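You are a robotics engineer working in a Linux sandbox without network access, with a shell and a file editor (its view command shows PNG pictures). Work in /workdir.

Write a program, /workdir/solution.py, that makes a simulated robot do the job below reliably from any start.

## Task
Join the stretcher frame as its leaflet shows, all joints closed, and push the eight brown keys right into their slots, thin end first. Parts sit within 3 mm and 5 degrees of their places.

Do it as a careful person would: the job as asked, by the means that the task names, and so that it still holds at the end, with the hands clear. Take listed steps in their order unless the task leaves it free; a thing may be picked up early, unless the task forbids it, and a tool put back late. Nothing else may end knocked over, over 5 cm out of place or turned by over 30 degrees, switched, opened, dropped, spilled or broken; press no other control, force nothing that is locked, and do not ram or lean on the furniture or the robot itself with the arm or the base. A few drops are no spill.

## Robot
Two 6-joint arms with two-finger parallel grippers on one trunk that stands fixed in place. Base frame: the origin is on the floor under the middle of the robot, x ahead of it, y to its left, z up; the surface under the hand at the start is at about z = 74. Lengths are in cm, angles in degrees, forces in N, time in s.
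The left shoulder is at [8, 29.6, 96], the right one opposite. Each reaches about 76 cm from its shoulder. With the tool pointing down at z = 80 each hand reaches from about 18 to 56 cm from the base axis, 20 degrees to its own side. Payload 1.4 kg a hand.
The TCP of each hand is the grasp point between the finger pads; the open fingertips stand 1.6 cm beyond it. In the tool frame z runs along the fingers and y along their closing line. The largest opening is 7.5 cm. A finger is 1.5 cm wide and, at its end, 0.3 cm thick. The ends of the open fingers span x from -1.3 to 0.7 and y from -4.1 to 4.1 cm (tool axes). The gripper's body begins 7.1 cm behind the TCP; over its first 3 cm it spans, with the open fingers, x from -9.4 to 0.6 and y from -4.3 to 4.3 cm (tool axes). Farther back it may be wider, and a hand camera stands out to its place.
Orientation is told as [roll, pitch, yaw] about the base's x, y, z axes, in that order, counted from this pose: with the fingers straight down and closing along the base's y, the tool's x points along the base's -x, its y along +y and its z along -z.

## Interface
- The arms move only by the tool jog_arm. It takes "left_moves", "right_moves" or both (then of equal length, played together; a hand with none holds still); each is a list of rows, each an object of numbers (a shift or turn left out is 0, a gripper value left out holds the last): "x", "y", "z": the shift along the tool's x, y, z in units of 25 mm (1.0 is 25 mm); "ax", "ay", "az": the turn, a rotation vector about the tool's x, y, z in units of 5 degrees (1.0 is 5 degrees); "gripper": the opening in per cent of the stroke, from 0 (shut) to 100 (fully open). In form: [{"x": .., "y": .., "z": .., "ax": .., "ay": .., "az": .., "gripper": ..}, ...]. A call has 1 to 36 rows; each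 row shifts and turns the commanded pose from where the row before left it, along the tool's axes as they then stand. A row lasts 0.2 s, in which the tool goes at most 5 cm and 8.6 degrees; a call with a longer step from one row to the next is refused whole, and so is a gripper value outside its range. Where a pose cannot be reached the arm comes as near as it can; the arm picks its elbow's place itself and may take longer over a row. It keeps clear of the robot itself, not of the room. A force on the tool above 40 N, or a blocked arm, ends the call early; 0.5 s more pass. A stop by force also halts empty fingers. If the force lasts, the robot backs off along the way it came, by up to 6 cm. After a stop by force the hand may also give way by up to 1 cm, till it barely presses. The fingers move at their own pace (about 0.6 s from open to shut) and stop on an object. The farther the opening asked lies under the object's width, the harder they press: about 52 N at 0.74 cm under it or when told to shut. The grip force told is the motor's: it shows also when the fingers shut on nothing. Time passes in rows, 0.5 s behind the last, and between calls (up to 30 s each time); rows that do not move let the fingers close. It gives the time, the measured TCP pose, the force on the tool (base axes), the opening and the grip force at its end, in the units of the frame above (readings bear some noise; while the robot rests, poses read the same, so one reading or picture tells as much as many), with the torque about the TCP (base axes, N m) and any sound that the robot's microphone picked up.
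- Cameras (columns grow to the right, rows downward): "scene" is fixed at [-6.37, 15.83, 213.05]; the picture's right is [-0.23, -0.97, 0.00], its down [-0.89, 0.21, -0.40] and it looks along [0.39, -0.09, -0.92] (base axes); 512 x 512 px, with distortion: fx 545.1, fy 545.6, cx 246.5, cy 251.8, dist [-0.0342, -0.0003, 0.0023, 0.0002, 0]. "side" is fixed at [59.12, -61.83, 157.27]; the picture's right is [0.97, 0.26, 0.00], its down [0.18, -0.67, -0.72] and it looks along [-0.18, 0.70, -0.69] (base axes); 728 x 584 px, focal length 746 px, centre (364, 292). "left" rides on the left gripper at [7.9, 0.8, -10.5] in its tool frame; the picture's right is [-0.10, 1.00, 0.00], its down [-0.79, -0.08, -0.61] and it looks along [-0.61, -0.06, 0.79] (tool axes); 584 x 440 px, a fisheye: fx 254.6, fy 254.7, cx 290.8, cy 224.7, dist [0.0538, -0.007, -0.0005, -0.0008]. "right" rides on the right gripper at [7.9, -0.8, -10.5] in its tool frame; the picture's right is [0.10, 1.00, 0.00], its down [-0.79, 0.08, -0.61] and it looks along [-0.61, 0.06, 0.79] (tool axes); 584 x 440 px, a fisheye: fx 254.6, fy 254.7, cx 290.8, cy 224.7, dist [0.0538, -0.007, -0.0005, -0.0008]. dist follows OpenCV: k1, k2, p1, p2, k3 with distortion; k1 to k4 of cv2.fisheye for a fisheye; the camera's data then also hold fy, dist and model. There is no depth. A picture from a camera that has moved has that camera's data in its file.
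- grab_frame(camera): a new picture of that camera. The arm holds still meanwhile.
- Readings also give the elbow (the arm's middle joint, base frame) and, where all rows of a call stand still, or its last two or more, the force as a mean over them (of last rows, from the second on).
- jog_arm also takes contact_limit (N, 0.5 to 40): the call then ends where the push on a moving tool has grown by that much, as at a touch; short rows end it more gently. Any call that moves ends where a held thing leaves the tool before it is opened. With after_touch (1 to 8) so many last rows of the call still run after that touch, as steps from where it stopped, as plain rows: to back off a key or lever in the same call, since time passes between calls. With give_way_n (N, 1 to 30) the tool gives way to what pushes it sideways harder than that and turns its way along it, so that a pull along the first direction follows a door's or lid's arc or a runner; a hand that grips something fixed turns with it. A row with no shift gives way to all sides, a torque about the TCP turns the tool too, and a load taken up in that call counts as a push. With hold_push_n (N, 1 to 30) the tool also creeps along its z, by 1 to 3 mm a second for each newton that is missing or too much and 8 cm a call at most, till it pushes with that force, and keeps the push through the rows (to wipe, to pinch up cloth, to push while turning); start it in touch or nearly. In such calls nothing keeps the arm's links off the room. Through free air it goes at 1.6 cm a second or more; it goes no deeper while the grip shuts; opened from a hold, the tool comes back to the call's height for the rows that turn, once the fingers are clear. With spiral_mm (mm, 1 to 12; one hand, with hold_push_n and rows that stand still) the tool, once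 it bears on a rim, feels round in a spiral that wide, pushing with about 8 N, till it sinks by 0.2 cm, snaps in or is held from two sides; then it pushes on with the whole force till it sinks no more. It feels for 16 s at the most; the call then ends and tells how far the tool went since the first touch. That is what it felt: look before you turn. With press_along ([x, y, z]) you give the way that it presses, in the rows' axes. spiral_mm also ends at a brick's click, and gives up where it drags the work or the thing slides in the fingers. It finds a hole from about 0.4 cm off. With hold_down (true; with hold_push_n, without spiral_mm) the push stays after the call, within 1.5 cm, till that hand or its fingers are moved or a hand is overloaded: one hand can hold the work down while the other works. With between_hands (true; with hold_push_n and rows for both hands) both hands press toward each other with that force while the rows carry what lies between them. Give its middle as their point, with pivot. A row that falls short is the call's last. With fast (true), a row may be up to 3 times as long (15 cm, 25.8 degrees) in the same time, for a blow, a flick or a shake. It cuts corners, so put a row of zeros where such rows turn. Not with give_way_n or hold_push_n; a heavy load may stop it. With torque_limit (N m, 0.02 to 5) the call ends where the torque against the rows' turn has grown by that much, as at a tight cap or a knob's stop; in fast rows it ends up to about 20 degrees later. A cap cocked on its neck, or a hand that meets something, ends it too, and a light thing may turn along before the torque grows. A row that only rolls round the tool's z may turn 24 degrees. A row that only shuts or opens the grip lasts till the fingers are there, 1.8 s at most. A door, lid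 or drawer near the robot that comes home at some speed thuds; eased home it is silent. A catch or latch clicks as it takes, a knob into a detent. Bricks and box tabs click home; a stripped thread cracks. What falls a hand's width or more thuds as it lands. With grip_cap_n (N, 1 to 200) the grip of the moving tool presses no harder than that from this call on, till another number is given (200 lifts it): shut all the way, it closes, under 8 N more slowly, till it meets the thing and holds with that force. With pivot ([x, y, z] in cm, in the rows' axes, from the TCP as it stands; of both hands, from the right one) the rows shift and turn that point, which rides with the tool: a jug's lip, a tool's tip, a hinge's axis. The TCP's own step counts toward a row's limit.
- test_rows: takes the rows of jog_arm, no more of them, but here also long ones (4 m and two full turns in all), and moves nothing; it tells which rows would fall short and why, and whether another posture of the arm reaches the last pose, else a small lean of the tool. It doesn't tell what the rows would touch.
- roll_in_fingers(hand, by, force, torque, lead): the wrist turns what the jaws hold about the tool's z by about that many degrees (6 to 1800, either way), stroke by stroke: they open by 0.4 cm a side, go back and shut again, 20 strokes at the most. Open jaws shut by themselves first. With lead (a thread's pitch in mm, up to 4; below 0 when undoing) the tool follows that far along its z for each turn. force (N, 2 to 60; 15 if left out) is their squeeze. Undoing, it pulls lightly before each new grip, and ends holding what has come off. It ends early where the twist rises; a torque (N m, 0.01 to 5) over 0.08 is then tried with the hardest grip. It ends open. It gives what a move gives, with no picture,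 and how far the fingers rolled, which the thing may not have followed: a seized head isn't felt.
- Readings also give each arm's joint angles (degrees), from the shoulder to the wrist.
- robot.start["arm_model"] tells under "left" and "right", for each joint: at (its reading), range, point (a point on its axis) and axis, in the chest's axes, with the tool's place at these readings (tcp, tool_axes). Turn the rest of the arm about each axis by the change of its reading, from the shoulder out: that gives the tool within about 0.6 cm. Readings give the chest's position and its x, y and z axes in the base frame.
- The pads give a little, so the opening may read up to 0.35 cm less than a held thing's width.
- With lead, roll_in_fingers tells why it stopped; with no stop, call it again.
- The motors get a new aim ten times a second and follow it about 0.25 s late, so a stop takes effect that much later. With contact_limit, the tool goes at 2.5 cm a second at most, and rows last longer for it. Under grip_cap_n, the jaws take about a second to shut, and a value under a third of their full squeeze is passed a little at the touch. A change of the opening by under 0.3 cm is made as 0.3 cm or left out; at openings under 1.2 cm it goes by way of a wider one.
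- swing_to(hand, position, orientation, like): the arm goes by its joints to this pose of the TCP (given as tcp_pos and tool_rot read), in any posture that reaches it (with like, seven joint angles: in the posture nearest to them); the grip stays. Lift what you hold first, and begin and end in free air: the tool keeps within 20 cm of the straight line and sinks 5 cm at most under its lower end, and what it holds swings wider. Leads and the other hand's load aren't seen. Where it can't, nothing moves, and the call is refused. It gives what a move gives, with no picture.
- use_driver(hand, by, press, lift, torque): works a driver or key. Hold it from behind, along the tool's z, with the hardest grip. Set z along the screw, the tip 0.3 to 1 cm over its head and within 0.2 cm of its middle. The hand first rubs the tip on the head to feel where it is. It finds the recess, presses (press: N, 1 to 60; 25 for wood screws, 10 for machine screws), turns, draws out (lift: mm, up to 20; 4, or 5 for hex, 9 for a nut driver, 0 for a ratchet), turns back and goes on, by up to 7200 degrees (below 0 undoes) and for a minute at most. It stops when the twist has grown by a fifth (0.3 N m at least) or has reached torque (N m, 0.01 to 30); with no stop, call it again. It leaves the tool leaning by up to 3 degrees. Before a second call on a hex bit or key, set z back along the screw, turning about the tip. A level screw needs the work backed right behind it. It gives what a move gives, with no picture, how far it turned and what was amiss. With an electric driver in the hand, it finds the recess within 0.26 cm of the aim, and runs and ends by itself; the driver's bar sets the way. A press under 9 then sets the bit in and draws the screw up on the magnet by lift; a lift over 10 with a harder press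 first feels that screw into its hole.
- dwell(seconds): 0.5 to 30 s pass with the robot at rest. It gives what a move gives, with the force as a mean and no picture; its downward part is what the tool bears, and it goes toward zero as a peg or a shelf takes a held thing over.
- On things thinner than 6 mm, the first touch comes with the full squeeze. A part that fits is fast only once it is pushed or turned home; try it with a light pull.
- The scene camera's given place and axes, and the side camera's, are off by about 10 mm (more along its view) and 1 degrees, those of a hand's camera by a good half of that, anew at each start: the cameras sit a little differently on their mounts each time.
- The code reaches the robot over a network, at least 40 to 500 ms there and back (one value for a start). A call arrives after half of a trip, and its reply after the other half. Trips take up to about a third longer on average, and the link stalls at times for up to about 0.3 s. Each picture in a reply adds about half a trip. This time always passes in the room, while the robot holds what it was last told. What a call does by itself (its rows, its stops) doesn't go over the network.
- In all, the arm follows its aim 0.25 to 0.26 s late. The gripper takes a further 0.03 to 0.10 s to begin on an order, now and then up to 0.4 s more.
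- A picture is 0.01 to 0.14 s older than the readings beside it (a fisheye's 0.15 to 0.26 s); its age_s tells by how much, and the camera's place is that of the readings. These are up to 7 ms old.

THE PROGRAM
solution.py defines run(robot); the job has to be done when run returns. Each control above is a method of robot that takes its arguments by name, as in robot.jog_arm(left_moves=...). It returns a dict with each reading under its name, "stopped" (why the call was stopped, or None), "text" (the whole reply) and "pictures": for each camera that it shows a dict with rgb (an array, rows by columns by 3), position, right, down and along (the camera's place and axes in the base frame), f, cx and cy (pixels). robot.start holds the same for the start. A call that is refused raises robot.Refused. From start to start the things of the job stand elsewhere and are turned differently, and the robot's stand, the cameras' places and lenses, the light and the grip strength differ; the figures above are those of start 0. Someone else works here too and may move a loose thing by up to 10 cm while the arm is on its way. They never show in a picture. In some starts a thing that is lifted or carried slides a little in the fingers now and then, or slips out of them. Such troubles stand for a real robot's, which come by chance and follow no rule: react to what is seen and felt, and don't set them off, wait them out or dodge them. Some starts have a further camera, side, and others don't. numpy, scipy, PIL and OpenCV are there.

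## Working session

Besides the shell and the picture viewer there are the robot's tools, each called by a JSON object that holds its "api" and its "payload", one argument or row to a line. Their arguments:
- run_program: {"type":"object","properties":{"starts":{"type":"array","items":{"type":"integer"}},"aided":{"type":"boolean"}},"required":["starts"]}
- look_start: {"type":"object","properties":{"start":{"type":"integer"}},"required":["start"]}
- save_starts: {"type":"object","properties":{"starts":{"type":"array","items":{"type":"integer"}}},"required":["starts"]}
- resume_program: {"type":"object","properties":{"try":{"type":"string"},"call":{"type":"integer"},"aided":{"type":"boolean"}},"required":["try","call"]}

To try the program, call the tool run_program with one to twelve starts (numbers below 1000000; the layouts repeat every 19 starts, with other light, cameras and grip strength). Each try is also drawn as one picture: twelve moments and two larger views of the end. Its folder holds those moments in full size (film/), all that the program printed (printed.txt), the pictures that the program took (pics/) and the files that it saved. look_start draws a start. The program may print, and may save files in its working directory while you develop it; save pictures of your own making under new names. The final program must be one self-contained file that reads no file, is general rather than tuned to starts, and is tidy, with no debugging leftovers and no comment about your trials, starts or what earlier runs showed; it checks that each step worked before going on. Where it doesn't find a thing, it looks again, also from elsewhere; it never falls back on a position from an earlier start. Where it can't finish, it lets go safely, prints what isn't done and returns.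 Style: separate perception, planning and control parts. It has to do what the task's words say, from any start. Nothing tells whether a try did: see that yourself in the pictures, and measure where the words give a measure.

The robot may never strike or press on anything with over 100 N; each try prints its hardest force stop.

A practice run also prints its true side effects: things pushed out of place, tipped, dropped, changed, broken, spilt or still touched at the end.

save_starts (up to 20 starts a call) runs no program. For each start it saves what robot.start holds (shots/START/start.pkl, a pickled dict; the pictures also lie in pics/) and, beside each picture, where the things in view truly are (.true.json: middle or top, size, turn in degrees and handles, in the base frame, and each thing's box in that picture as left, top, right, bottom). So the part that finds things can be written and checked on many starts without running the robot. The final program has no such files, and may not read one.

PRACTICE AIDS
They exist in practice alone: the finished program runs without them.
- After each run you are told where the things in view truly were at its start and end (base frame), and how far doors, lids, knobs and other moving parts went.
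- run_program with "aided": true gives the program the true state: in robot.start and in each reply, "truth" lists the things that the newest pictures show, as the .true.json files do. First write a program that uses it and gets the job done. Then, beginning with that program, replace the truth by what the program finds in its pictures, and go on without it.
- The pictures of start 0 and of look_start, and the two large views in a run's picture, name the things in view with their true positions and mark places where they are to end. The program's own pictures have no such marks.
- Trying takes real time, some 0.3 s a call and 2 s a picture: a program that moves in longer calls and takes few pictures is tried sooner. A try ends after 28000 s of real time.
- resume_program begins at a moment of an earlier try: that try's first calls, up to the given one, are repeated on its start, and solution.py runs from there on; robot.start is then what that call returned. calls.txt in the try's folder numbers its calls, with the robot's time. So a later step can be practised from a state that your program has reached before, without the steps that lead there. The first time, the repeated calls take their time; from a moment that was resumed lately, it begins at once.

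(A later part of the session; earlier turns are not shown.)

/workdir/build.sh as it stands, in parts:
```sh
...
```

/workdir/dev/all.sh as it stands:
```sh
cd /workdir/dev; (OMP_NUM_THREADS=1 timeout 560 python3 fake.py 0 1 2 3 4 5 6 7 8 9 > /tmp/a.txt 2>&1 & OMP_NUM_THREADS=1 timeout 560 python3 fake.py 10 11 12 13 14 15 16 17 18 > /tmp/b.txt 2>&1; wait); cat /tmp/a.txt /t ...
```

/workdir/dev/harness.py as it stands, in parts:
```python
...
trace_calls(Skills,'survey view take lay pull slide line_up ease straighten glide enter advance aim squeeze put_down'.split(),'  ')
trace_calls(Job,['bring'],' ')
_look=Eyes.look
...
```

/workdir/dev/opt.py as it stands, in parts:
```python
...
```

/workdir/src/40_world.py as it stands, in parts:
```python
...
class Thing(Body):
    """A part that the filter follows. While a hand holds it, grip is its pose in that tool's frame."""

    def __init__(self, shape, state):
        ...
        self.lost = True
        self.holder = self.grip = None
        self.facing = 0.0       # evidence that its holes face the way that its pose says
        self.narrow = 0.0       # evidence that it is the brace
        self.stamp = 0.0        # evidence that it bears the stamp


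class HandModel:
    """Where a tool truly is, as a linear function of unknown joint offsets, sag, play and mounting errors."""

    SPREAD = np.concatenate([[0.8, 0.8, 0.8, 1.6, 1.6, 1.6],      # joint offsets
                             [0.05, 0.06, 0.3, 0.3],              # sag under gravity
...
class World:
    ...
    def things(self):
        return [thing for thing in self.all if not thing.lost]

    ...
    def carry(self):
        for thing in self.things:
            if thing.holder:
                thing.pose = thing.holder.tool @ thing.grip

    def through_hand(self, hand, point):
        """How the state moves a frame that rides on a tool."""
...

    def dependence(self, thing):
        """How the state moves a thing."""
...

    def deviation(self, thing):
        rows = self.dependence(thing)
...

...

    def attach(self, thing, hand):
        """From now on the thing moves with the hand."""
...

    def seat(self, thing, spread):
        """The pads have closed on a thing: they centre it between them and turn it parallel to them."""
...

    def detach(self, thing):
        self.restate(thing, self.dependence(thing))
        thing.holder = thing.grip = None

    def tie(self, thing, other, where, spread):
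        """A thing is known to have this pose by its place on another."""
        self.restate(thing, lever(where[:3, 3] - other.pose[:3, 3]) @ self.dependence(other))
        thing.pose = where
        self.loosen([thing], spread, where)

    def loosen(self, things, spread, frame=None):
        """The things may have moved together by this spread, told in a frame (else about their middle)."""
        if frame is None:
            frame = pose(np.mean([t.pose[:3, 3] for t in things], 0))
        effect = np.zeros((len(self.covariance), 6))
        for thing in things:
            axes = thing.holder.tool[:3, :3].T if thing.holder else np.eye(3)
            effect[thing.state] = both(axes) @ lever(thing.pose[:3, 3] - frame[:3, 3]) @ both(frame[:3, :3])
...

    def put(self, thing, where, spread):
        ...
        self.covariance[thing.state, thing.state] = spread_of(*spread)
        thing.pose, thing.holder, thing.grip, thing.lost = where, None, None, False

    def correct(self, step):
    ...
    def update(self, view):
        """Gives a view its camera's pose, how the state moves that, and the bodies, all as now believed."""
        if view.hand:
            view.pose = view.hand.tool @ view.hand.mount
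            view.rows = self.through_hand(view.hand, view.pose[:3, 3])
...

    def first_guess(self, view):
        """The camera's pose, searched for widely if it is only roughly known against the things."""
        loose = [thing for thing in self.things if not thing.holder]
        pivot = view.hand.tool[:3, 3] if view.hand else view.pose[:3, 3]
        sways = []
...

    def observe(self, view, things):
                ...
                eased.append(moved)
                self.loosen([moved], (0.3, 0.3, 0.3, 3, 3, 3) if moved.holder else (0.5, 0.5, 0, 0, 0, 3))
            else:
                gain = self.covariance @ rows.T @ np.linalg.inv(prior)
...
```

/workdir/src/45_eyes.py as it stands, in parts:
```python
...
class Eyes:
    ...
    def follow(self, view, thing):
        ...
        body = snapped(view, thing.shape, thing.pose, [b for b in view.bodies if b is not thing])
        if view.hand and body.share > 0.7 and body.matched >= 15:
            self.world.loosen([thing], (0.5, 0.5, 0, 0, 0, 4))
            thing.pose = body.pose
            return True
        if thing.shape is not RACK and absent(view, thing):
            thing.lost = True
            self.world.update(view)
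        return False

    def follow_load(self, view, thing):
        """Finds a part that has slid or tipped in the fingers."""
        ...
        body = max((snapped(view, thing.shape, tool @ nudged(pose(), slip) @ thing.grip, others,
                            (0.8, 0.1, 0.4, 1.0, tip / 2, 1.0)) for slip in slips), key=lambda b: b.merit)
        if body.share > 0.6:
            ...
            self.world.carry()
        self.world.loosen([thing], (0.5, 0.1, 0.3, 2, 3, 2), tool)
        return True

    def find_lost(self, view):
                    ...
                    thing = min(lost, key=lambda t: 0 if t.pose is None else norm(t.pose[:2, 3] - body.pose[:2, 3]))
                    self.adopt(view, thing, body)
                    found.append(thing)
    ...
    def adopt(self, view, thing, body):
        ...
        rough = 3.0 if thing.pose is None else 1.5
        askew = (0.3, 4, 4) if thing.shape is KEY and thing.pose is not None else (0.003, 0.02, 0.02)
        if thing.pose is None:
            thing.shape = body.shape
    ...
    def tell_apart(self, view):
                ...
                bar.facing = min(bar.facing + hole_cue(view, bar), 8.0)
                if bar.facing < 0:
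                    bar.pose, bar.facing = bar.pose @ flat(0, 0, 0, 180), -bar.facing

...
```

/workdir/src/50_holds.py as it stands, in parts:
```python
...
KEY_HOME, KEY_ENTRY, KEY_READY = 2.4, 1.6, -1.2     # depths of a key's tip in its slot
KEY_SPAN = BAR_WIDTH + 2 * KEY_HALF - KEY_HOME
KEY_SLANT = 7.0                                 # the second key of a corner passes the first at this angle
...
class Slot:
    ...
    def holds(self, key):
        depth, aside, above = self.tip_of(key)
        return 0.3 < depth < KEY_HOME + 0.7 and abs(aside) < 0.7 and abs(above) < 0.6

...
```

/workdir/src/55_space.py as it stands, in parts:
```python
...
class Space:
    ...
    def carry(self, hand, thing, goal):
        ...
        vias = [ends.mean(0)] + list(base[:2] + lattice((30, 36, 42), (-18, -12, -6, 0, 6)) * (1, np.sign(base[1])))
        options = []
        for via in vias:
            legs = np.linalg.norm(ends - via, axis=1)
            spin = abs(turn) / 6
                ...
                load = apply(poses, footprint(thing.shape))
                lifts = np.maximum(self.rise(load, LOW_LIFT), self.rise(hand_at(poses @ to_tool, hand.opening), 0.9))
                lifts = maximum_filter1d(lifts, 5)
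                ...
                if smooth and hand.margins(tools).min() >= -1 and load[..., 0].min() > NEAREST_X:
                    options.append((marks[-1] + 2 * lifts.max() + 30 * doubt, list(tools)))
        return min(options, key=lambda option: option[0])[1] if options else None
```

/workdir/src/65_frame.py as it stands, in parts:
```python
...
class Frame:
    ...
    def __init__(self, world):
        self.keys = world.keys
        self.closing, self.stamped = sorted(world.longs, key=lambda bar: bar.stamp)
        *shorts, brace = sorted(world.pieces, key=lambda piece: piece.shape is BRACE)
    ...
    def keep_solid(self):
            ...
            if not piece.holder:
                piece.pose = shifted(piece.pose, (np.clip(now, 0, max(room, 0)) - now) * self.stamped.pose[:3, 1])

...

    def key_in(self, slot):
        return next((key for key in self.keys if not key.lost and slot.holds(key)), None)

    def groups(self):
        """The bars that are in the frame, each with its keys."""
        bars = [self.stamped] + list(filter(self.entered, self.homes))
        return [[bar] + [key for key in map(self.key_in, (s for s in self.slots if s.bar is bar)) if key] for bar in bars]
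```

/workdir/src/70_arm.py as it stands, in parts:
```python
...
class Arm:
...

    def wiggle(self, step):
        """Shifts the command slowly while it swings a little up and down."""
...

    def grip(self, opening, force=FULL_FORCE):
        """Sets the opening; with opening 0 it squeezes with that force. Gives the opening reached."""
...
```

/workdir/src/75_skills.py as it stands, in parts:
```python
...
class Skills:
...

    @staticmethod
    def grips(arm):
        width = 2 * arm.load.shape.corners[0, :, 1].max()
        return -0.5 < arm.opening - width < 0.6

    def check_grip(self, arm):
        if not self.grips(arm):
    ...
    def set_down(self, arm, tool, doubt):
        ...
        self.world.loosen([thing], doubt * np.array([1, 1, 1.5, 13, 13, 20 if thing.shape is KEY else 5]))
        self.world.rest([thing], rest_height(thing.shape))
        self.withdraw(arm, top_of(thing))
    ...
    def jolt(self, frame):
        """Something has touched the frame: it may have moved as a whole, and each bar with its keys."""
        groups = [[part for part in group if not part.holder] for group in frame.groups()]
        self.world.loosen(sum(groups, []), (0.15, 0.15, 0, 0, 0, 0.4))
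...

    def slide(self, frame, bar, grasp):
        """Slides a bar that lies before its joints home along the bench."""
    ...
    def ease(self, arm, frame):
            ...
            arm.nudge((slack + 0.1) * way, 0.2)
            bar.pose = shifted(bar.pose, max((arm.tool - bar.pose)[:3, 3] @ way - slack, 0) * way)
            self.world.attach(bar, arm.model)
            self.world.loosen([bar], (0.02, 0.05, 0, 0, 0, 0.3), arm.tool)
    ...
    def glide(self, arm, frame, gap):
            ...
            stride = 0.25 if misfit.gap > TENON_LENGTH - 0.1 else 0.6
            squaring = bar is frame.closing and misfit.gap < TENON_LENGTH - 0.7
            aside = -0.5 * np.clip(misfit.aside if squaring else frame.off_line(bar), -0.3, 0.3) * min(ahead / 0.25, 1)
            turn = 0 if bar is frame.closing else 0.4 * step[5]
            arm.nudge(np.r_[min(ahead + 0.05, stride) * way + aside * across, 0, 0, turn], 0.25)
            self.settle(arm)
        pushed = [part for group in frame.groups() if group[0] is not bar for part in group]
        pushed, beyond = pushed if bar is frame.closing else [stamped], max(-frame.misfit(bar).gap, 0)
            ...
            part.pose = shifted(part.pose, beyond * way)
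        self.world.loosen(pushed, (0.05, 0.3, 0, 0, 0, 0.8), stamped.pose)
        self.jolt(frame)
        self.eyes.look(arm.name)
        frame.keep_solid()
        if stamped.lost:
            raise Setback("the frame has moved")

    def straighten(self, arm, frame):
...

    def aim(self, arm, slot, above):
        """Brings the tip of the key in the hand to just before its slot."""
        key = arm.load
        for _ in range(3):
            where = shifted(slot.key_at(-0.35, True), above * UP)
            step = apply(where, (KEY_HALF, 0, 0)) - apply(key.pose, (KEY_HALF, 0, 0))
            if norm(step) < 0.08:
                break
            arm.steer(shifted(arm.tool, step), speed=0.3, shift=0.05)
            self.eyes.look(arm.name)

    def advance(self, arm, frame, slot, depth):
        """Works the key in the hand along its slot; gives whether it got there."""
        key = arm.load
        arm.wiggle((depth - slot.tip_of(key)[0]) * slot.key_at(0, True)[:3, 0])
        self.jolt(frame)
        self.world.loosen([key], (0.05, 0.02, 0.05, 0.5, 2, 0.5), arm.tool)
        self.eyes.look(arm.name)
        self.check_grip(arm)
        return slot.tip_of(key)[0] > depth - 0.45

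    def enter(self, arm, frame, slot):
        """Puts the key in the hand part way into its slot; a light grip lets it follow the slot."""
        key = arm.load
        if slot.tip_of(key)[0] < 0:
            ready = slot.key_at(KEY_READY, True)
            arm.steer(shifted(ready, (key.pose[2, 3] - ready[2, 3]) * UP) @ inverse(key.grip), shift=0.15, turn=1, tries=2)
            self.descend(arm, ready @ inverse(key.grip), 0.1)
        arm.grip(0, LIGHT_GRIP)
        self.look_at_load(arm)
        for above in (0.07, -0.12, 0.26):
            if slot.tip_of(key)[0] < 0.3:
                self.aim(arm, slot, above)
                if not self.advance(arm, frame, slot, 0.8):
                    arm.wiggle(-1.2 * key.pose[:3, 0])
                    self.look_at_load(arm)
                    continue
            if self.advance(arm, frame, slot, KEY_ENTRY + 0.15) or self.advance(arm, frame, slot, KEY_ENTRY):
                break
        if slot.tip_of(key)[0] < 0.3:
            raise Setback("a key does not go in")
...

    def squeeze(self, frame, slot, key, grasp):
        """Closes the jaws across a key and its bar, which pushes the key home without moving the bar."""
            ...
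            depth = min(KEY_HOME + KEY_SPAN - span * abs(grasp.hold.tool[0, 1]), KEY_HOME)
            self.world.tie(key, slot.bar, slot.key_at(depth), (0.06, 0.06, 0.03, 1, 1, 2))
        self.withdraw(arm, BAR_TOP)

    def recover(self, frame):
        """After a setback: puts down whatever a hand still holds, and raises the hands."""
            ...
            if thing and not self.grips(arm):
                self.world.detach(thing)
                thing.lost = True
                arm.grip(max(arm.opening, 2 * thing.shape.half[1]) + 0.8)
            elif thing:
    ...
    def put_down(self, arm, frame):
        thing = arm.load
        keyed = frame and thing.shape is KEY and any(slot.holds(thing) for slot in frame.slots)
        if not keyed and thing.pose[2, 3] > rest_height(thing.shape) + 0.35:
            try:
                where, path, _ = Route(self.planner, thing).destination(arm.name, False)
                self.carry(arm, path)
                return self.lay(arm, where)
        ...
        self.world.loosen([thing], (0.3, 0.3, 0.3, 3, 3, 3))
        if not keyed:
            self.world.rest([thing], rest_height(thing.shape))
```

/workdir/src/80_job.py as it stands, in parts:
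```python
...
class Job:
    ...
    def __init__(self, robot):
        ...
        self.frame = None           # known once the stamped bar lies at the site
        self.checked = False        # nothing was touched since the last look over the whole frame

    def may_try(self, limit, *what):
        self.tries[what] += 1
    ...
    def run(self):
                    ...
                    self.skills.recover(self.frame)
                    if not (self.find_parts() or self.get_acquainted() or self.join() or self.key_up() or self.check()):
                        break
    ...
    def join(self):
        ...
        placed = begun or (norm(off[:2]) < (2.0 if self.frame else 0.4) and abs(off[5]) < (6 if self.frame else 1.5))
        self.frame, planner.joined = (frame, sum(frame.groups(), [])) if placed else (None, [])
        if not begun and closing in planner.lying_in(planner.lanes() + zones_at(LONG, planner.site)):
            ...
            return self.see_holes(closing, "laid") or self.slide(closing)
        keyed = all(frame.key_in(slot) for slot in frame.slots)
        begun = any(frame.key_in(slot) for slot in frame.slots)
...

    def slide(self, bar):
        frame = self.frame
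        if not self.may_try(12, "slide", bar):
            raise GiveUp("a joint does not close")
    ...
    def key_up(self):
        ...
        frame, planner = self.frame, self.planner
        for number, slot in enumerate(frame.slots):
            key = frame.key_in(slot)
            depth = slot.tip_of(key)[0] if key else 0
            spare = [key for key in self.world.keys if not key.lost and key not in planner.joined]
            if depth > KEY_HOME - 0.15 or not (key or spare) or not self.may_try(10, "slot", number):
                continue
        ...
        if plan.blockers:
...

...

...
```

View /workdir/pics/m.png

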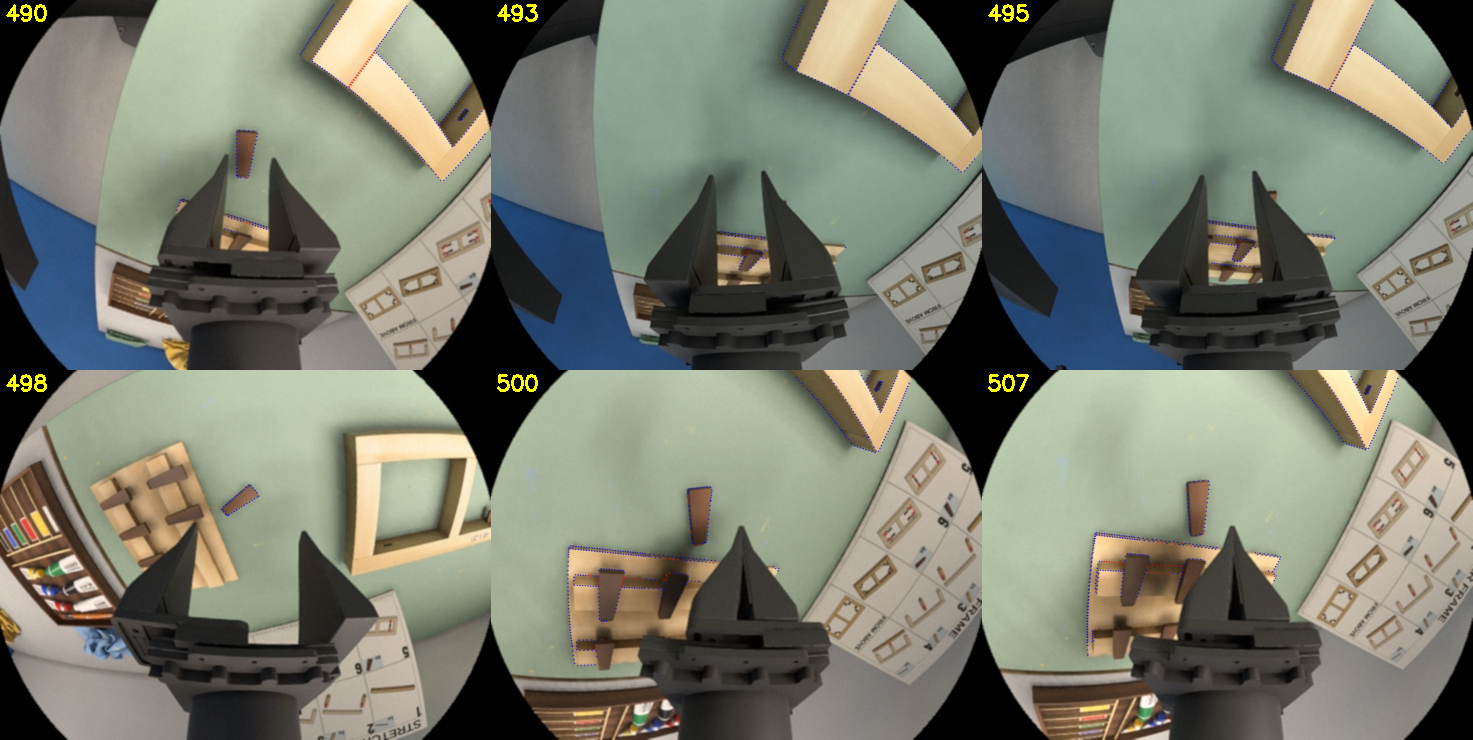

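```bash
cd /workdir && cat dev/sub.py && cat > /tmp/e4.py <<'E'
import sys; sys.path.insert(0,'/workdir/dev')
from sub import *
# ---- world: keys ride in their bars
sub('40','''    """A part that the filter follows. While a hand holds it, grip is its pose in that tool's frame."""''',
'''    """A part that the filter follows. While it rides in a hand (holder) or in a bar (host), grip is its pose there."""''')
sub('40','''        self.holder = self.grip = None
        self.facing = 0.0 ''','''        self.holder = self.host = self.grip = None
        self.facing = 0.0 ''')
sub('40','''        self.stamp = 0.0        # evidence that it bears the stamp
''','''        self.stamp = 0.0        # evidence that it bears the stamp

    @property
    def base(self):
        """The frame that it rides in, if any."""
        return self.holder.tool if self.holder else self.host.pose if self.host else None
''')
sub('40','''        return [thing for thing in self.all if not thing.lost]''','''        return [thing for thing in self.all if not thing.lost and not (thing.host and thing.host.lost)]''')
sub('40','''            if thing.holder:
                thing.pose = thing.holder.tool @ thing.grip
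''','''            if thing.grip is not None:
                thing.pose = thing.base @ thing.grip

    def shift(self, things, step):
        for thing in things:
            thing.pose = shifted(thing.pose, step)
        self.carry()
''')
between('40','''    def dependence(self, thing):''','''    def deviation(self, thing):''','''    def through_base(self, thing):
        """How the state moves a thing by moving what it rides in."""
        if thing.holder:
            return self.through_hand(thing.holder, thing.pose[:3, 3])
        return lever(thing.pose[:3, 3] - thing.host.pose[:3, 3]) @ self.dependence(thing.host)

    def dependence(self, thing):
        """How the state moves a thing."""
        if thing.grip is None:
            return np.eye(len(self.covariance))[thing.state]
        rows = self.through_base(thing)
        rows[:, thing.state] = both(thing.base[:3, :3])
        return rows

''')
between('40','''    def attach(self, thing, hand):''','''    def seat(self, thing, spread):''','''    def attach(self, thing, hand=None, bar=None):
        """From now on the thing moves with the hand, or with the bar."""
        rows = self.dependence(thing)
        thing.holder, thing.host = hand, bar
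        self.restate(thing, both(thing.base[:3, :3].T) @ (rows - self.through_base(thing)))
        thing.grip = inverse(thing.base) @ thing.pose

''')
between('40','''    def detach(self, thing):''','''    def loosen(self''','''    def detach(self, thing):
        self.restate(thing, self.dependence(thing))
        thing.holder = thing.host = thing.grip = None

    def lose(self, thing):
        self.detach(thing)
        thing.lost = True

    def tie(self, key, bar, where, spread):
        """A key is known to have this pose by its place in a bar."""
        self.put(key, where, np.zeros(6))
        key.host, key.grip = bar, inverse(bar.pose) @ where
        self.loosen([key], spread, where)

''')
sub('40','''thing.holder.tool[:3, :3].T if thing.holder else np.eye(3)''','''np.eye(3) if thing.grip is None else thing.base[:3, :3].T''')
sub('40','''        thing.pose, thing.holder, thing.grip, thing.lost = where, None, None, False
''','''        thing.holder = thing.host = thing.grip = None
        thing.pose, thing.lost = where, False
        self.carry()
''')
sub('40','''            if thing.holder:
                thing.grip = nudged(thing.grip, step[thing.state])
            else:
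                thing.pose = nudged(thing.pose, step[thing.state])''','''            if thing.grip is None:
                thing.pose = nudged(thing.pose, step[thing.state])
            else:
                thing.grip = nudged(thing.grip, step[thing.state])''')
sub('40','''as now believed."""
        if view.hand:''','''as now believed."""
        self.carry()
        if view.hand:''')
sub('40','''        loose = [thing for thing in self.things if not thing.holder]
        pivot''','''        loose = [thing for thing in self.things if not (thing.host or thing).holder]
        pivot''')
sub('40','''                self.loosen([moved], (0.3, 0.3, 0.3, 3, 3, 3) if moved.holder else (0.5, 0.5, 0, 0, 0, 3))
''','''                self.unsettle(moved)
''')
sub('40','''    @staticmethod
    def least_share''','''    def unsettle(self, thing):
        """A thing may have moved in the ways that are open to it."""
        if thing.holder:
            self.loosen([thing], (0.4, 0.04, 0.4, 0.4, 3, 3 if thing.shape is KEY else 0.4), thing.holder.tool)
        elif thing.host:
            self.loosen([thing], (0.4, 0.1, 0.02, 0.3, 1, 3), thing.pose)
        else:
            self.loosen([thing], (0.5, 0.5, 0, 0, 0, 4))

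    @staticmethod
    def least_share''')
# ---- eyes
sub('45','''        if view.hand and body.share > 0.7 and body.matched >= 15:
            self.world.loosen([thing], (0.5, 0.5, 0, 0, 0, 4))
            thing.pose = body.pose
            return True
        if thing.shape is not RACK and absent(view, thing):
            thing.lost = True
''','''        if view.hand and body.share > 0.7 and body.matched >= 15:
            self.world.unsettle(thing)
            if not thing.host:
                thing.pose = body.pose
            return True
        if thing.shape is not RACK and absent(view, thing) and self.may_be_gone(thing):
            self.world.lose(thing)
''')
sub('45','''    def follow_load(self''','''    @staticmethod
    def may_be_gone(thing):
        """Whether a thing can leave its place by itself; a key that is home can't."""
        return not thing.host or abs(thing.grip[1, 3]) > BAR_WIDTH / 2 + 0.4

    def follow_load(self''')
sub('45','''(0.8, 0.1, 0.4, 1.0, tip / 2, 1.0)) for slip''','''(0.8, 0.03, 0.4, 0.3, tip / 2, 0.3)) for slip''')
sub('45','''        self.world.loosen([thing], (0.5, 0.1, 0.3, 2, 3, 2), tool)
''','''        self.world.unsettle(thing)
''')
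sub('45','''        askew = (0.3, 4, 4) if thing.shape is KEY and thing.pose is not None else (0.003, 0.02, 0.02)
''','''        fallen = thing.shape is KEY and thing.pose is not None and where[2, 3] > TABLE_Z + KEY_THICK
        askew = (0.3, 4, 4) if fallen else (0.003, 0.02, 0.02)
''')
sub('45','''                if bar.facing < 0:
''','''                if bar.facing < 0 and not any(key.host is bar for key in world.keys):
''')
# ---- frame
sub('65','''        self.keys = world.keys
''','''        self.world, self.keys = world, world.keys
''')
sub('65','''                piece.pose = shifted(piece.pose, (np.clip(now, 0, max(room, 0)) - now) * self.stamped.pose[:3, 1])''',
'''                self.world.shift([piece], (np.clip(now, 0, max(room, 0)) - now) * self.stamped.pose[:3, 1])''')
between('65','''    def key_in(self, slot):''',None,'') if 0 else None
s=open('/workdir/src/65_frame.py').read()
s=s[:s.index('    def key_in(self, slot):')]+'''    def key_in(self, slot):
        return next((key for key in self.keys if key.host is slot.bar and abs(slot.tip_of(key)[1]) < 2), None)

    def depths(self):
        """How deep each slot's key is in it."""
        return np.array([slot.tip_of(key)[0] if key else 0 for slot, key in zip(self.slots, map(self.key_in, self.slots))])

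    def bars(self):
        """The bars that are in the frame."""
        return [self.stamped] + list(filter(self.entered, self.homes))


'''
open('/workdir/src/65_frame.py','w').write(s)
# ---- arm
between('70','''    def wiggle(self, step):''','''    def grip(self''','''    def wiggle(self, step, swing, strokes):
        """Shifts the command slowly while it swings up and down, the last time to the side that swing names."""
        swings = [swing * (-1) ** k for k in reversed(range(strokes))] + [0.0]
        self.play([shifted(self.command, step * k / len(swings) + swing * UP) for k, swing in enumerate(swings, 1)], 0.17, 3.0)

''')
# ---- skills
between('75','''        groups = [[part for part in group if not part.holder]''','''    def slide(self''','''        bars = [bar for bar in frame.bars() if not bar.holder]
        self.world.loosen(bars, (0.15, 0.15, 0, 0, 0, 0.4))
        for bar in bars:
            self.world.loosen([bar], (0.1, 0.1, 0, 0, 0, 0.4))

''')
sub('75','''as a whole, and each bar with its keys."""''','''as a whole, and each bar by itself."""''')
sub('75','''            bar.pose = shifted(bar.pose, max((arm.tool - bar.pose)[:3, 3] @ way - slack, 0) * way)
''','''            self.world.shift([bar], max((arm.tool - bar.pose)[:3, 3] @ way - slack, 0) * way)
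''')
between('75','''        pushed = [part for group in frame.groups()''','''        self.world.loosen(pushed, (0.05''','''        pushed = [other for other in frame.bars() if other is not bar] if bar is frame.closing else [stamped]
        beyond = max(-frame.misfit(bar).gap, 0)
        frame.keep_solid()
        self.world.shift(pushed, beyond * way)
''')
sub('75','''            squaring = bar is frame.closing and misfit.gap < TENON_LENGTH - 0.7
            aside = -0.5 * np.clip(misfit.aside if squaring else frame.off_line(bar), -0.3, 0.3) * min(ahead / 0.25, 1)
''','''            guided = bar is frame.closing and misfit.gap < TENON_LENGTH - 0.7
            aside = 0 if guided else -0.5 * np.clip(frame.off_line(bar), -0.3, 0.3) * min(ahead / 0.25, 1)
''')
between('75','''    def aim(self, arm, slot, above):''','''    def squeeze(self''','''    def aim(self, arm, slot, above):
        """Brings the tip of the key in the hand to just before its slot; gives the step that is still to be made.

        The joints stick, so the height that counts is the mean of those after a swing up and a swing down.
        """
        key, start = arm.load, slot.key_at(-0.3, True) @ pose((0, 0, above))

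        def miss():
            return apply(start, (KEY_HALF, 0, 0)) - apply(key.pose, (KEY_HALF, 0, 0))

        step = miss()
        for _ in range(3):
            arm.wiggle(step, 0.25, 2)
            first = miss()[2]
            arm.wiggle(np.zeros(3), -0.25, 1)
            self.eyes.look(arm.name)
            start = slot.key_at(-0.3, True) @ pose((0, 0, above))
            step = np.r_[miss()[:2], (first + miss()[2]) / 2]
            if norm(step) < 0.2:
                break
        return step

    def advance(self, arm, frame, slot, step, swing, strokes):
        """Works the key in the hand along its slot; gives how deep it is then."""
        key = arm.load
        arm.wiggle(step, swing, strokes)
        self.jolt(frame)
        self.world.loosen([slot.bar], (0, 0.2, 0, 0, 0, 0.6), slot.bar.pose)
        self.world.loosen([key], (0.05, 0.02, 0.05, 0.5, 2, 0.5), arm.tool)
        self.eyes.look(arm.name)
        self.check_grip(arm)
        return slot.tip_of(key)[0]

    def enter(self, arm, frame, slot):
        """Puts the key in the hand part way into its slot; a light grip lets it follow the slot."""
        key = arm.load
        if slot.tip_of(key)[0] < 0:
            ready = slot.key_at(KEY_READY, True)
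            arm.steer(shifted(ready, (key.pose[2, 3] - ready[2, 3]) * UP) @ inverse(key.grip), shift=0.15, turn=1, tries=2)
            self.descend(arm, ready @ inverse(key.grip), 0.15)
        arm.grip(0, LIGHT_GRIP)
        self.look_at_load(arm)
        depth, way = slot.tip_of(key)[0], slot.key_at(0, True)[:3, 0]
        for above in (0.05, -0.25, 0.35):
            if depth > KEY_CAUGHT:
                break
            arm.nudge(self.aim(arm, slot, above), 0.2)
            depth = self.advance(arm, frame, slot, way, 0.32, 6)
            if depth <= KEY_CAUGHT:
                arm.nudge(-1.2 * way, 0.3)
                self.look_at_load(arm)
                if frame.openness() > 1.2:
                    break
        if depth <= KEY_CAUGHT:
            raise Setback("a key does not go in")
        for _ in range(3):
            if depth < KEY_ENTRY - 0.3:
                depth = self.advance(arm, frame, slot, (KEY_ENTRY + 0.15 - depth) * way, 0.18, 5)
        self.leave_key(arm, slot)
        self.withdraw(arm, BAR_TOP)

    def leave_key(self, arm, slot):
        """Lets go of a key that sticks in its slot."""
        key = arm.load
        arm.relax()
        self.let_go(arm, 0.6)
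        where = inverse(slot.bar.pose) @ key.pose
        self.world.tie(key, slot.bar, slot.bar.pose @ level(where, 0), (0.1, 0.1, 0.05, 1, 2, 2))

''')
sub('75','''(0.06, 0.06, 0.03, 1, 1, 2))
''','''(0.06, 0.06, 0.03, 1, 1, 2))
        else:
            self.world.unsettle(key)
''')
sub('75','''                self.world.detach(thing)
                thing.lost = True
''','''                self.world.lose(thing)
''')
sub('75','''                    self.jolt(frame)
                self.withdraw(arm, BAR_TOP)
''','''                    self.jolt(frame)
                try:
                    self.withdraw(arm, BAR_TOP)
                except Setback:
                    arm.move(in_reach(arm.model, shifted(arm.tool, 5 * UP)), speed=1.5)
''')
between('75','''        keyed = frame and thing.shape is KEY''','''            try:
                where, path''','''        for slot in frame.slots if frame and thing.shape is KEY else ():
            if slot.holds(thing):
                return self.leave_key(arm, slot)
        if thing.pose[2, 3] > rest_height(thing.shape) + 0.35:
''')
sub('75','''        if not keyed:
            self.world.rest([thing], rest_height(thing.shape))''','''        self.world.rest([thing], rest_height(thing.shape))''')
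sub('50','''KEY_SPAN =''','''KEY_CAUGHT = 0.22                                   # a tip that is seen this deep has found its slot
KEY_SPAN =''')
sub('50','''        return 0.3 < depth <''','''        return KEY_CAUGHT < depth <''')
# ---- carry clearance
sub('55','''        options = []
        for via in vias:
            legs''','''        sway = 1.0 + 0.12 * np.abs(footprint(thing.shape)[:, 0])
        options = []
        for via, care in itertools.product(vias, (1, 0)):
            legs''')
sub('55','''                lifts = np.maximum(self.rise(load, LOW_LIFT), self''','''                over = np.maximum(self.hard, self.loose)[cells_of(load)] > TABLE_Z
                lifts = np.maximum(self.rise(load, LOW_LIFT + care * over * sway), self''')
sub('55','''(marks[-1] + 2 * lifts.max() + 30 * doubt, list(tools))''','''(marks[-1] + 2 * lifts.max() + 30 * doubt + 25 * (1 - care), list(tools))''')
# ---- job
sub('80','''        self.checked = False        # nothing was touched since the last look over the whole frame
''','''        self.checked = False        # nothing was touched since the last look over the whole frame
        self.keying = False         # the frame was seen to be closed, so the keys are next
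''')
sub('80','''self.join() or self.key_up() or self.check()):''','''self.join() or self.key_up() or self.close_up()):''')
sub('80','''(frame, sum(frame.groups(), [])) if placed else (None, [])''','''(frame, frame.bars()) if placed else (None, [])
        planner.joined += [key for key in frame.keys if key.host]''')
between('80','''        keyed = all(frame.key_in(slot)''','''    def slide(self, bar):''','''        if not self.keying:
            self.keying = not self.close_up()
            return True
        return frame.openness() > 0.8 and self.may_try(8, "press again") and self.slide(closing)

    def close_up(self):
        """Looks over the frame, corner by corner, and presses it shut if a joint is open."""
        frame = self.frame
        if not self.checked:
            self.skills.jolt(frame)
            for side in (1, -1):
                self.skills.view(apply(frame.stamped.pose, lattice(side * np.array([13.2, 18.4]), (1.6, 15.2), [1])))
            self.checked = True
            return True
        return frame.openness() > 0.15 and self.may_try(3, "press", self.keying) and self.slide(frame.closing)

''')
sub('80','''        if not self.may_try(12, "slide", bar):''','''        if not self.may_try(20, "slide", bar):''')
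sub('80','''        for number, slot in enumerate(frame.slots):
            key = frame.key_in(slot)
            depth = slot.tip_of(key)[0] if key else 0
            spare = [key for key in self.world.keys if not key.lost and key not in planner.joined]
''','''        for number, (slot, depth) in enumerate(zip(frame.slots, frame.depths())):
            key = frame.key_in(slot)
            spare = [key for key in frame.keys if not key.lost and not key.host]
''')
sub('80','''        plan = route.grasp(most_skew) or planner.pull_for(thing, most_skew)
''','''        plan = route.grasp(most_skew)
        if not plan and thing.shape is KEY:
            self.tries["take", thing] += 1
            skills.view(thing.pose[None, :3, 3])
            raise Setback("a key can't be taken where it lies")
        plan = plan or planner.pull_for(thing, most_skew)
''')
between('80','''    def check(self):''','''    def finish(self):''','')
sub('80','''        missing = sum(not key or slot.tip_of(key)[0] < KEY_HOME - 0.3
                      for slot, key in zip(frame.slots, map(frame.key_in, frame.slots)))
''','''        missing = (frame.depths() < KEY_HOME - 0.3).sum()
''')
sub('45','''                    self.adopt(view, thing, body)''','''                    self.adopt(view, thing, body)''')
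E
python3 /tmp/e4.py && grep -n "groups()\|\.lost = True" src/* dev/harness.py; cat dev/fake.py dev/all.sh
```

```text
def sub(p,a,b,n=1):
    import glob
    p=glob.glob('/workdir/src/'+p+'*')[0];s=open(p).read();assert s.count(a)>=1,('MISSING',a);assert n!=1 or s.count(a)==1,('MANY',a);open(p,'w').write(s.replace(a,b))
def between(p,a,b,new):
    import glob
    p=glob.glob('/workdir/src/'+p+'*')[0];s=open(p).read();i=s.index(a);j=s.index(b,i) if b else len(s);open(p,'w').write(s[:i]+new+s[j:])
src/40_world.py:12:        self.lost = True
src/40_world.py:215:        thing.lost = True
"""Offline test of planner + job logic: perfect arms, no pictures."""
import sys;sys.path.insert(0,'/workdir/dev')
from lib import *
import traceback
class Fake:
    class Refused(Exception): pass
    def __init__(s,W):
        s.W=W;s.p={h:W.hands[h].reading.copy() for h in HANDS};s.w={h:7.5 for h in HANDS};s.n=0;s.rows=0;s.minm=99
    def jog_arm(s,**k):
        s.n+=1;h='left' if 'left_moves' in k else 'right';K=s.W.hands[h].kinematics;stop=None
        for r in k[h+'_moves']:
            s.rows+=1
            v=np.array([r.get(a,0) for a in('x','y','z','ax','ay','az')])
            assert norm(v[:3])<=2 and norm(v[3:])<=1.72,r
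            s.p[h]=s.p[h]@pose(2.5*v[:3],rot(5*v[3:]))
            j=K.solve(s.p[h]);m=np.minimum(j-K.range[:,0],K.range[:,1]-j).min()
            if m<0 or j[2]<32: print('   LIMIT',h,j,s.p[h][:3,3])
            if 'gripper' in r:
                s.w[h]=r['gripper']*.075
                if s.w[h]==0:
                    T=s.W.hands[h].tool
                    if s.mode=='squeeze': s.w[h]=5.7
                    elif s.thing is not None: s.w[h]=2*s.thing.shape.corners[0,:,1].max()-.1
        o={'stopped':stop}
        for a in HANDS:
            o[a+'_tcp_pos']=s.p[a][:3,3];o[a+'_tool_rot']=Rotation.from_matrix(s.p[a][:3,:3]@TOOL_DOWN).as_euler('xyz',degrees=True);o[a+'_grip_width']=s.w[a]
        return o
def pp(p): return f'({p[0,3]:.1f},{p[1,3]:.1f},{yaw_of(p):.0f})'
def nm(W,t): return {LONG:'L',SHORT:'s',BRACE:'b',KEY:'k',RACK:'r'}[t.shape].replace('L','S' if t is max(W.longs,key=lambda b:b.stamp) else 'L')+str(W.all.index(t))
def hd(h):
    z=h.tool[:3,2];return f'at{h.tool[0,3]+1.6*z[0]:.0f} p{np.degrees(np.arcsin(z[0])):.0f} sk{h.skew}'
def go(n,verbose):
    E=load_eyes(n);W=E.world;R=Fake(W);R.mode=None;R.thing=None
    J=Job.__new__(Job);J.eyes,J.world,J.planner=E,W,Planner(E);J.skills=Skills(R,J.planner);J.tries=Counter();J.frame=None;J.checked=False
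    looks=[0];ev=[]
    def look(c): looks[0]+=1
    E.look=look;E.survey=lambda:None
    for b in W.longs+W.pieces:
        if b.facing<1.5:
            tr=[true_pose(t) for t in pickle.load(open(f'/workdir/recs/{n}.pkl','rb'))[1][0][2]['truth']]
            p=min((p for k,p in tr if k),key=lambda p:norm(p[:2,3]-b.pose[:2,3]))
            if p[:3,0]@b.pose[:3,0]<0: b.pose=b.pose@flat(0,0,0,180)
            b.facing=2
    S=J.skills
    def wrapf(name,f):
        o=getattr(S,name)
        def g(*a,**k):
            t=f(*a);ev.append(t)
            if verbose and t: print('  ',t,flush=True)
            return o(*a,**k)
        setattr(S,name,g)
    def tk(t,h,hold): R.mode=None;R.thing=t;return f'{h[0]}:{nm(W,t)}{pp(t.pose)} {hd(hold)}'
    def sq(f,s,k,g): R.mode='squeeze';return f'{g.name[0]}:sq'
    def pl(b,p): R.mode=None;R.thing=None;return f'{p.name[0]}:PULL {nm(W,b)}{pp(b.pose)} {hd(p.hold)} {p.length}'
    wrapf('take',tk);wrapf('squeeze',sq);wrapf('pull',pl);wrapf('lay',lambda a,w:f'>{pp(w)}');wrapf('slide',lambda *a:'slide');wrapf('enter',lambda *a:'>in')
    on=J.note
    def note(e):
        ev.append('SETBACK '+str(e));print('  SETBACK',e,ev[-3:-1],traceback.extract_tb(e.__traceback__)[-1].name,flush=True)
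        if J.tries['setback',]>4: raise GiveUp(e)
        on(e)
    J.note=note
    t=time.time();J.run()
    print(n-19,f'site {pp(J.planner.site)} calls {R.n} looks {looks[0]} rows {R.rows} {time.time()-t:.0f}s takes',sum(':' in e and 'sq' not in e for e in ev),'pulls',sum('PULL' in e for e in ev),'skews',[e.split('sk')[1] for e in ev if ' sk' in e and 'sk0' not in e and 'PULL' not in e],flush=True)
if __name__=='__main__':
    for a in sys.argv[1:]: go(int(a)+19,len(sys.argv)==2)
cd /workdir/dev; (OMP_NUM_THREADS=1 timeout 560 python3 fake.py 0 1 2 3 4 5 6 7 8 9 > /tmp/a.txt 2>&1 & OMP_NUM_THREADS=1 timeout 560 python3 fake.py 10 11 12 13 14 15 16 17 18 > /tmp/b.txt 2>&1; wait); cat /tmp/a.txt /tmp/b.txt | cut -c1-170 | uniq
```

```bash
cd /workdir && sed -i 's/    def look(c): looks\[0\]+=1/    def look(c): looks[0]+=1;return namedtuple("V","seen")(W.things)/; s/J.checked=False$/J.checked=J.keying=False/' dev/fake.py && sed -i "s/trace_calls(Job,\['bring'\],' ')/trace_calls(Job,['bring','close_up'],' ')/" dev/harness.py && ./build.sh && head -12 dev/lib.py && time bash dev/all.sh
```

```text
import glob,os,pickle,json,sys,time
def source(upto='99'):
    return ''.join(open(f).read() for f in sorted(glob.glob('/workdir/src/*.py')) if os.path.basename(f)[:2]<=upto)
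exec(compile(source(os.environ.get('UPTO','99')),'solution','exec'))
def draw(view,bodies,outline=None,sc=2,crop=None):
    im=cv2.resize(view.rgb.astype(np.uint8)[...,::-1],None,fx=sc,fy=sc,interpolation=cv2.INTER_CUBIC)
    o=outline or Outline(view,bodies)
    px=view.pixels(o.points(view,bodies))
    g=getattr(o,'good',np.ones(len(px),bool))
    for p,k in zip(px,g):
        cv2.circle(im,tuple(np.rint(((p+.5)*sc-.5)*16).astype(int).tolist()),16,(255,0,0) if k else (0,0,255),-1,cv2.LINE_AA,4)
    if crop: im=im[crop[1]*sc:crop[3]*sc,crop[0]*sc:crop[2]*sc]
Traceback (most recent call last):
  File "/workdir/dev/fake.py", line 65, in <module>
    for a in sys.argv[1:]: go(int(a)+19,len(sys.argv)==2)
                           ~~^^^^^^^^^^^^^^^^^^^^^^^^^^^^
  File "/workdir/dev/fake.py", line 62, in go
    t=time.time();J.run()
                  ~~~~~^^
  File "solution", line 2492, in run
  File "solution", line 2430, in recover
  File "solution", line 1964, in load
  File "solution", line 882, in things
AttributeError: 'Thing' object has no attribute 'host'. Did you mean: 'lost'?
Traceback (most recent call last):
  File "/workdir/dev/fake.py", line 65, in <module>
    for a in sys.argv[1:]: go(int(a)+19,len(sys.argv)==2)
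                           ~~^^^^^^^^^^^^^^^^^^^^^^^^^^^^
  File "/workdir/dev/fake.py", line 62, in go
    t=time.time();J.run()
                  ~~~~~^^
  File "solution", line 2492, in run
  File "solution", line 2430, in recover
  File "solution", line 1964, in load
  File "solution", line 882, in things
AttributeError: 'Thing' object has no attribute 'host'. Did you mean: 'lost'?
real	0m0.650s
user	0m0.691s
sys	0m0.210s
```

```bash
cd /workdir && sed -i 's/    looks=\[0\];ev=\[\]/    looks=[0];ev=[]\n    for t_ in W.all: t_.host=None/' dev/fake.py && time bash dev/all.sh
```

```text
0 site (50.2,26.0,90) calls 435 looks 223 rows 3654 24s takes 28 pulls 0 skews ['-15', '8', '8']
1 site (56.2,34.0,90) calls 441 looks 221 rows 3719 21s takes 28 pulls 1 skews ['21', '8', '8', '8']
2 site (51.0,4.0,90) calls 372 looks 186 rows 3024 19s takes 22 pulls 0 skews ['-21', '8']
3 site (45.0,16.0,90) calls 374 looks 188 rows 3173 24s takes 22 pulls 0 skews ['8']
4 site (51.8,22.0,90) calls 416 looks 214 rows 3488 25s takes 26 pulls 0 skews ['-15', '8', '8']
5 site (50.2,14.0,90) calls 433 looks 218 rows 3710 24s takes 28 pulls 1 skews ['8', '8', '-8', '8', '8']
6 site (52.5,26.0,90) calls 436 looks 222 rows 3600 25s takes 28 pulls 0 skews ['21', '-8']
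7 site (51.0,28.0,90) calls 444 looks 227 rows 3667 30s takes 29 pulls 0 skews ['21']
8 site (54.8,4.0,90) calls 384 looks 191 rows 3147 23s takes 23 pulls 0 skews ['-15', '-15', '8', '8']
9 site (50.2,26.0,90) calls 434 looks 222 rows 3607 31s takes 28 pulls 0 skews ['21', '8', '-16']
10 site (51.0,24.0,90) calls 434 looks 220 rows 3558 24s takes 27 pulls 0 skews ['-21', '-8']
11 site (57.0,30.0,90) calls 430 looks 221 rows 3550 20s takes 27 pulls 0 skews ['-8', '-21', '16', '8']
12 site (46.5,18.0,90) calls 421 looks 211 rows 3605 26s takes 26 pulls 0 skews ['8', '8']
13 site (54.8,4.0,90) calls 389 looks 195 rows 3232 20s takes 24 pulls 1 skews ['21', '-15', '8', '8']
14 site (50.2,24.0,90) calls 427 looks 218 rows 3661 27s takes 27 pulls 0 skews ['-15']
15 site (55.5,32.0,90) calls 430 looks 221 rows 3654 25s takes 28 pulls 1 skews ['8', '-21', '21', '8']
16 site (55.5,-4.0,90) calls 398 looks 197 rows 3468 27s takes 25 pulls 1 skews ['8', '-8', '8', '8']
17 site (52.5,26.0,90) calls 429 looks 222 rows 3522 27s takes 28 pulls 0 skews ['-21', '-16']
18 site (57.0,-4.0,90) calls 392 looks 194 rows 3299 24s takes 24 pulls 0 skews ['-15', '-15', '8']
real	4m7.164s
user	7m11.421s
sys	0m17.540s
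```

```bash
cd /workdir && echo "STOP_AT=1500" > dev/opt.py && ./build.sh dev/harness.py dev/opt.py
```

```text
(no output)
```

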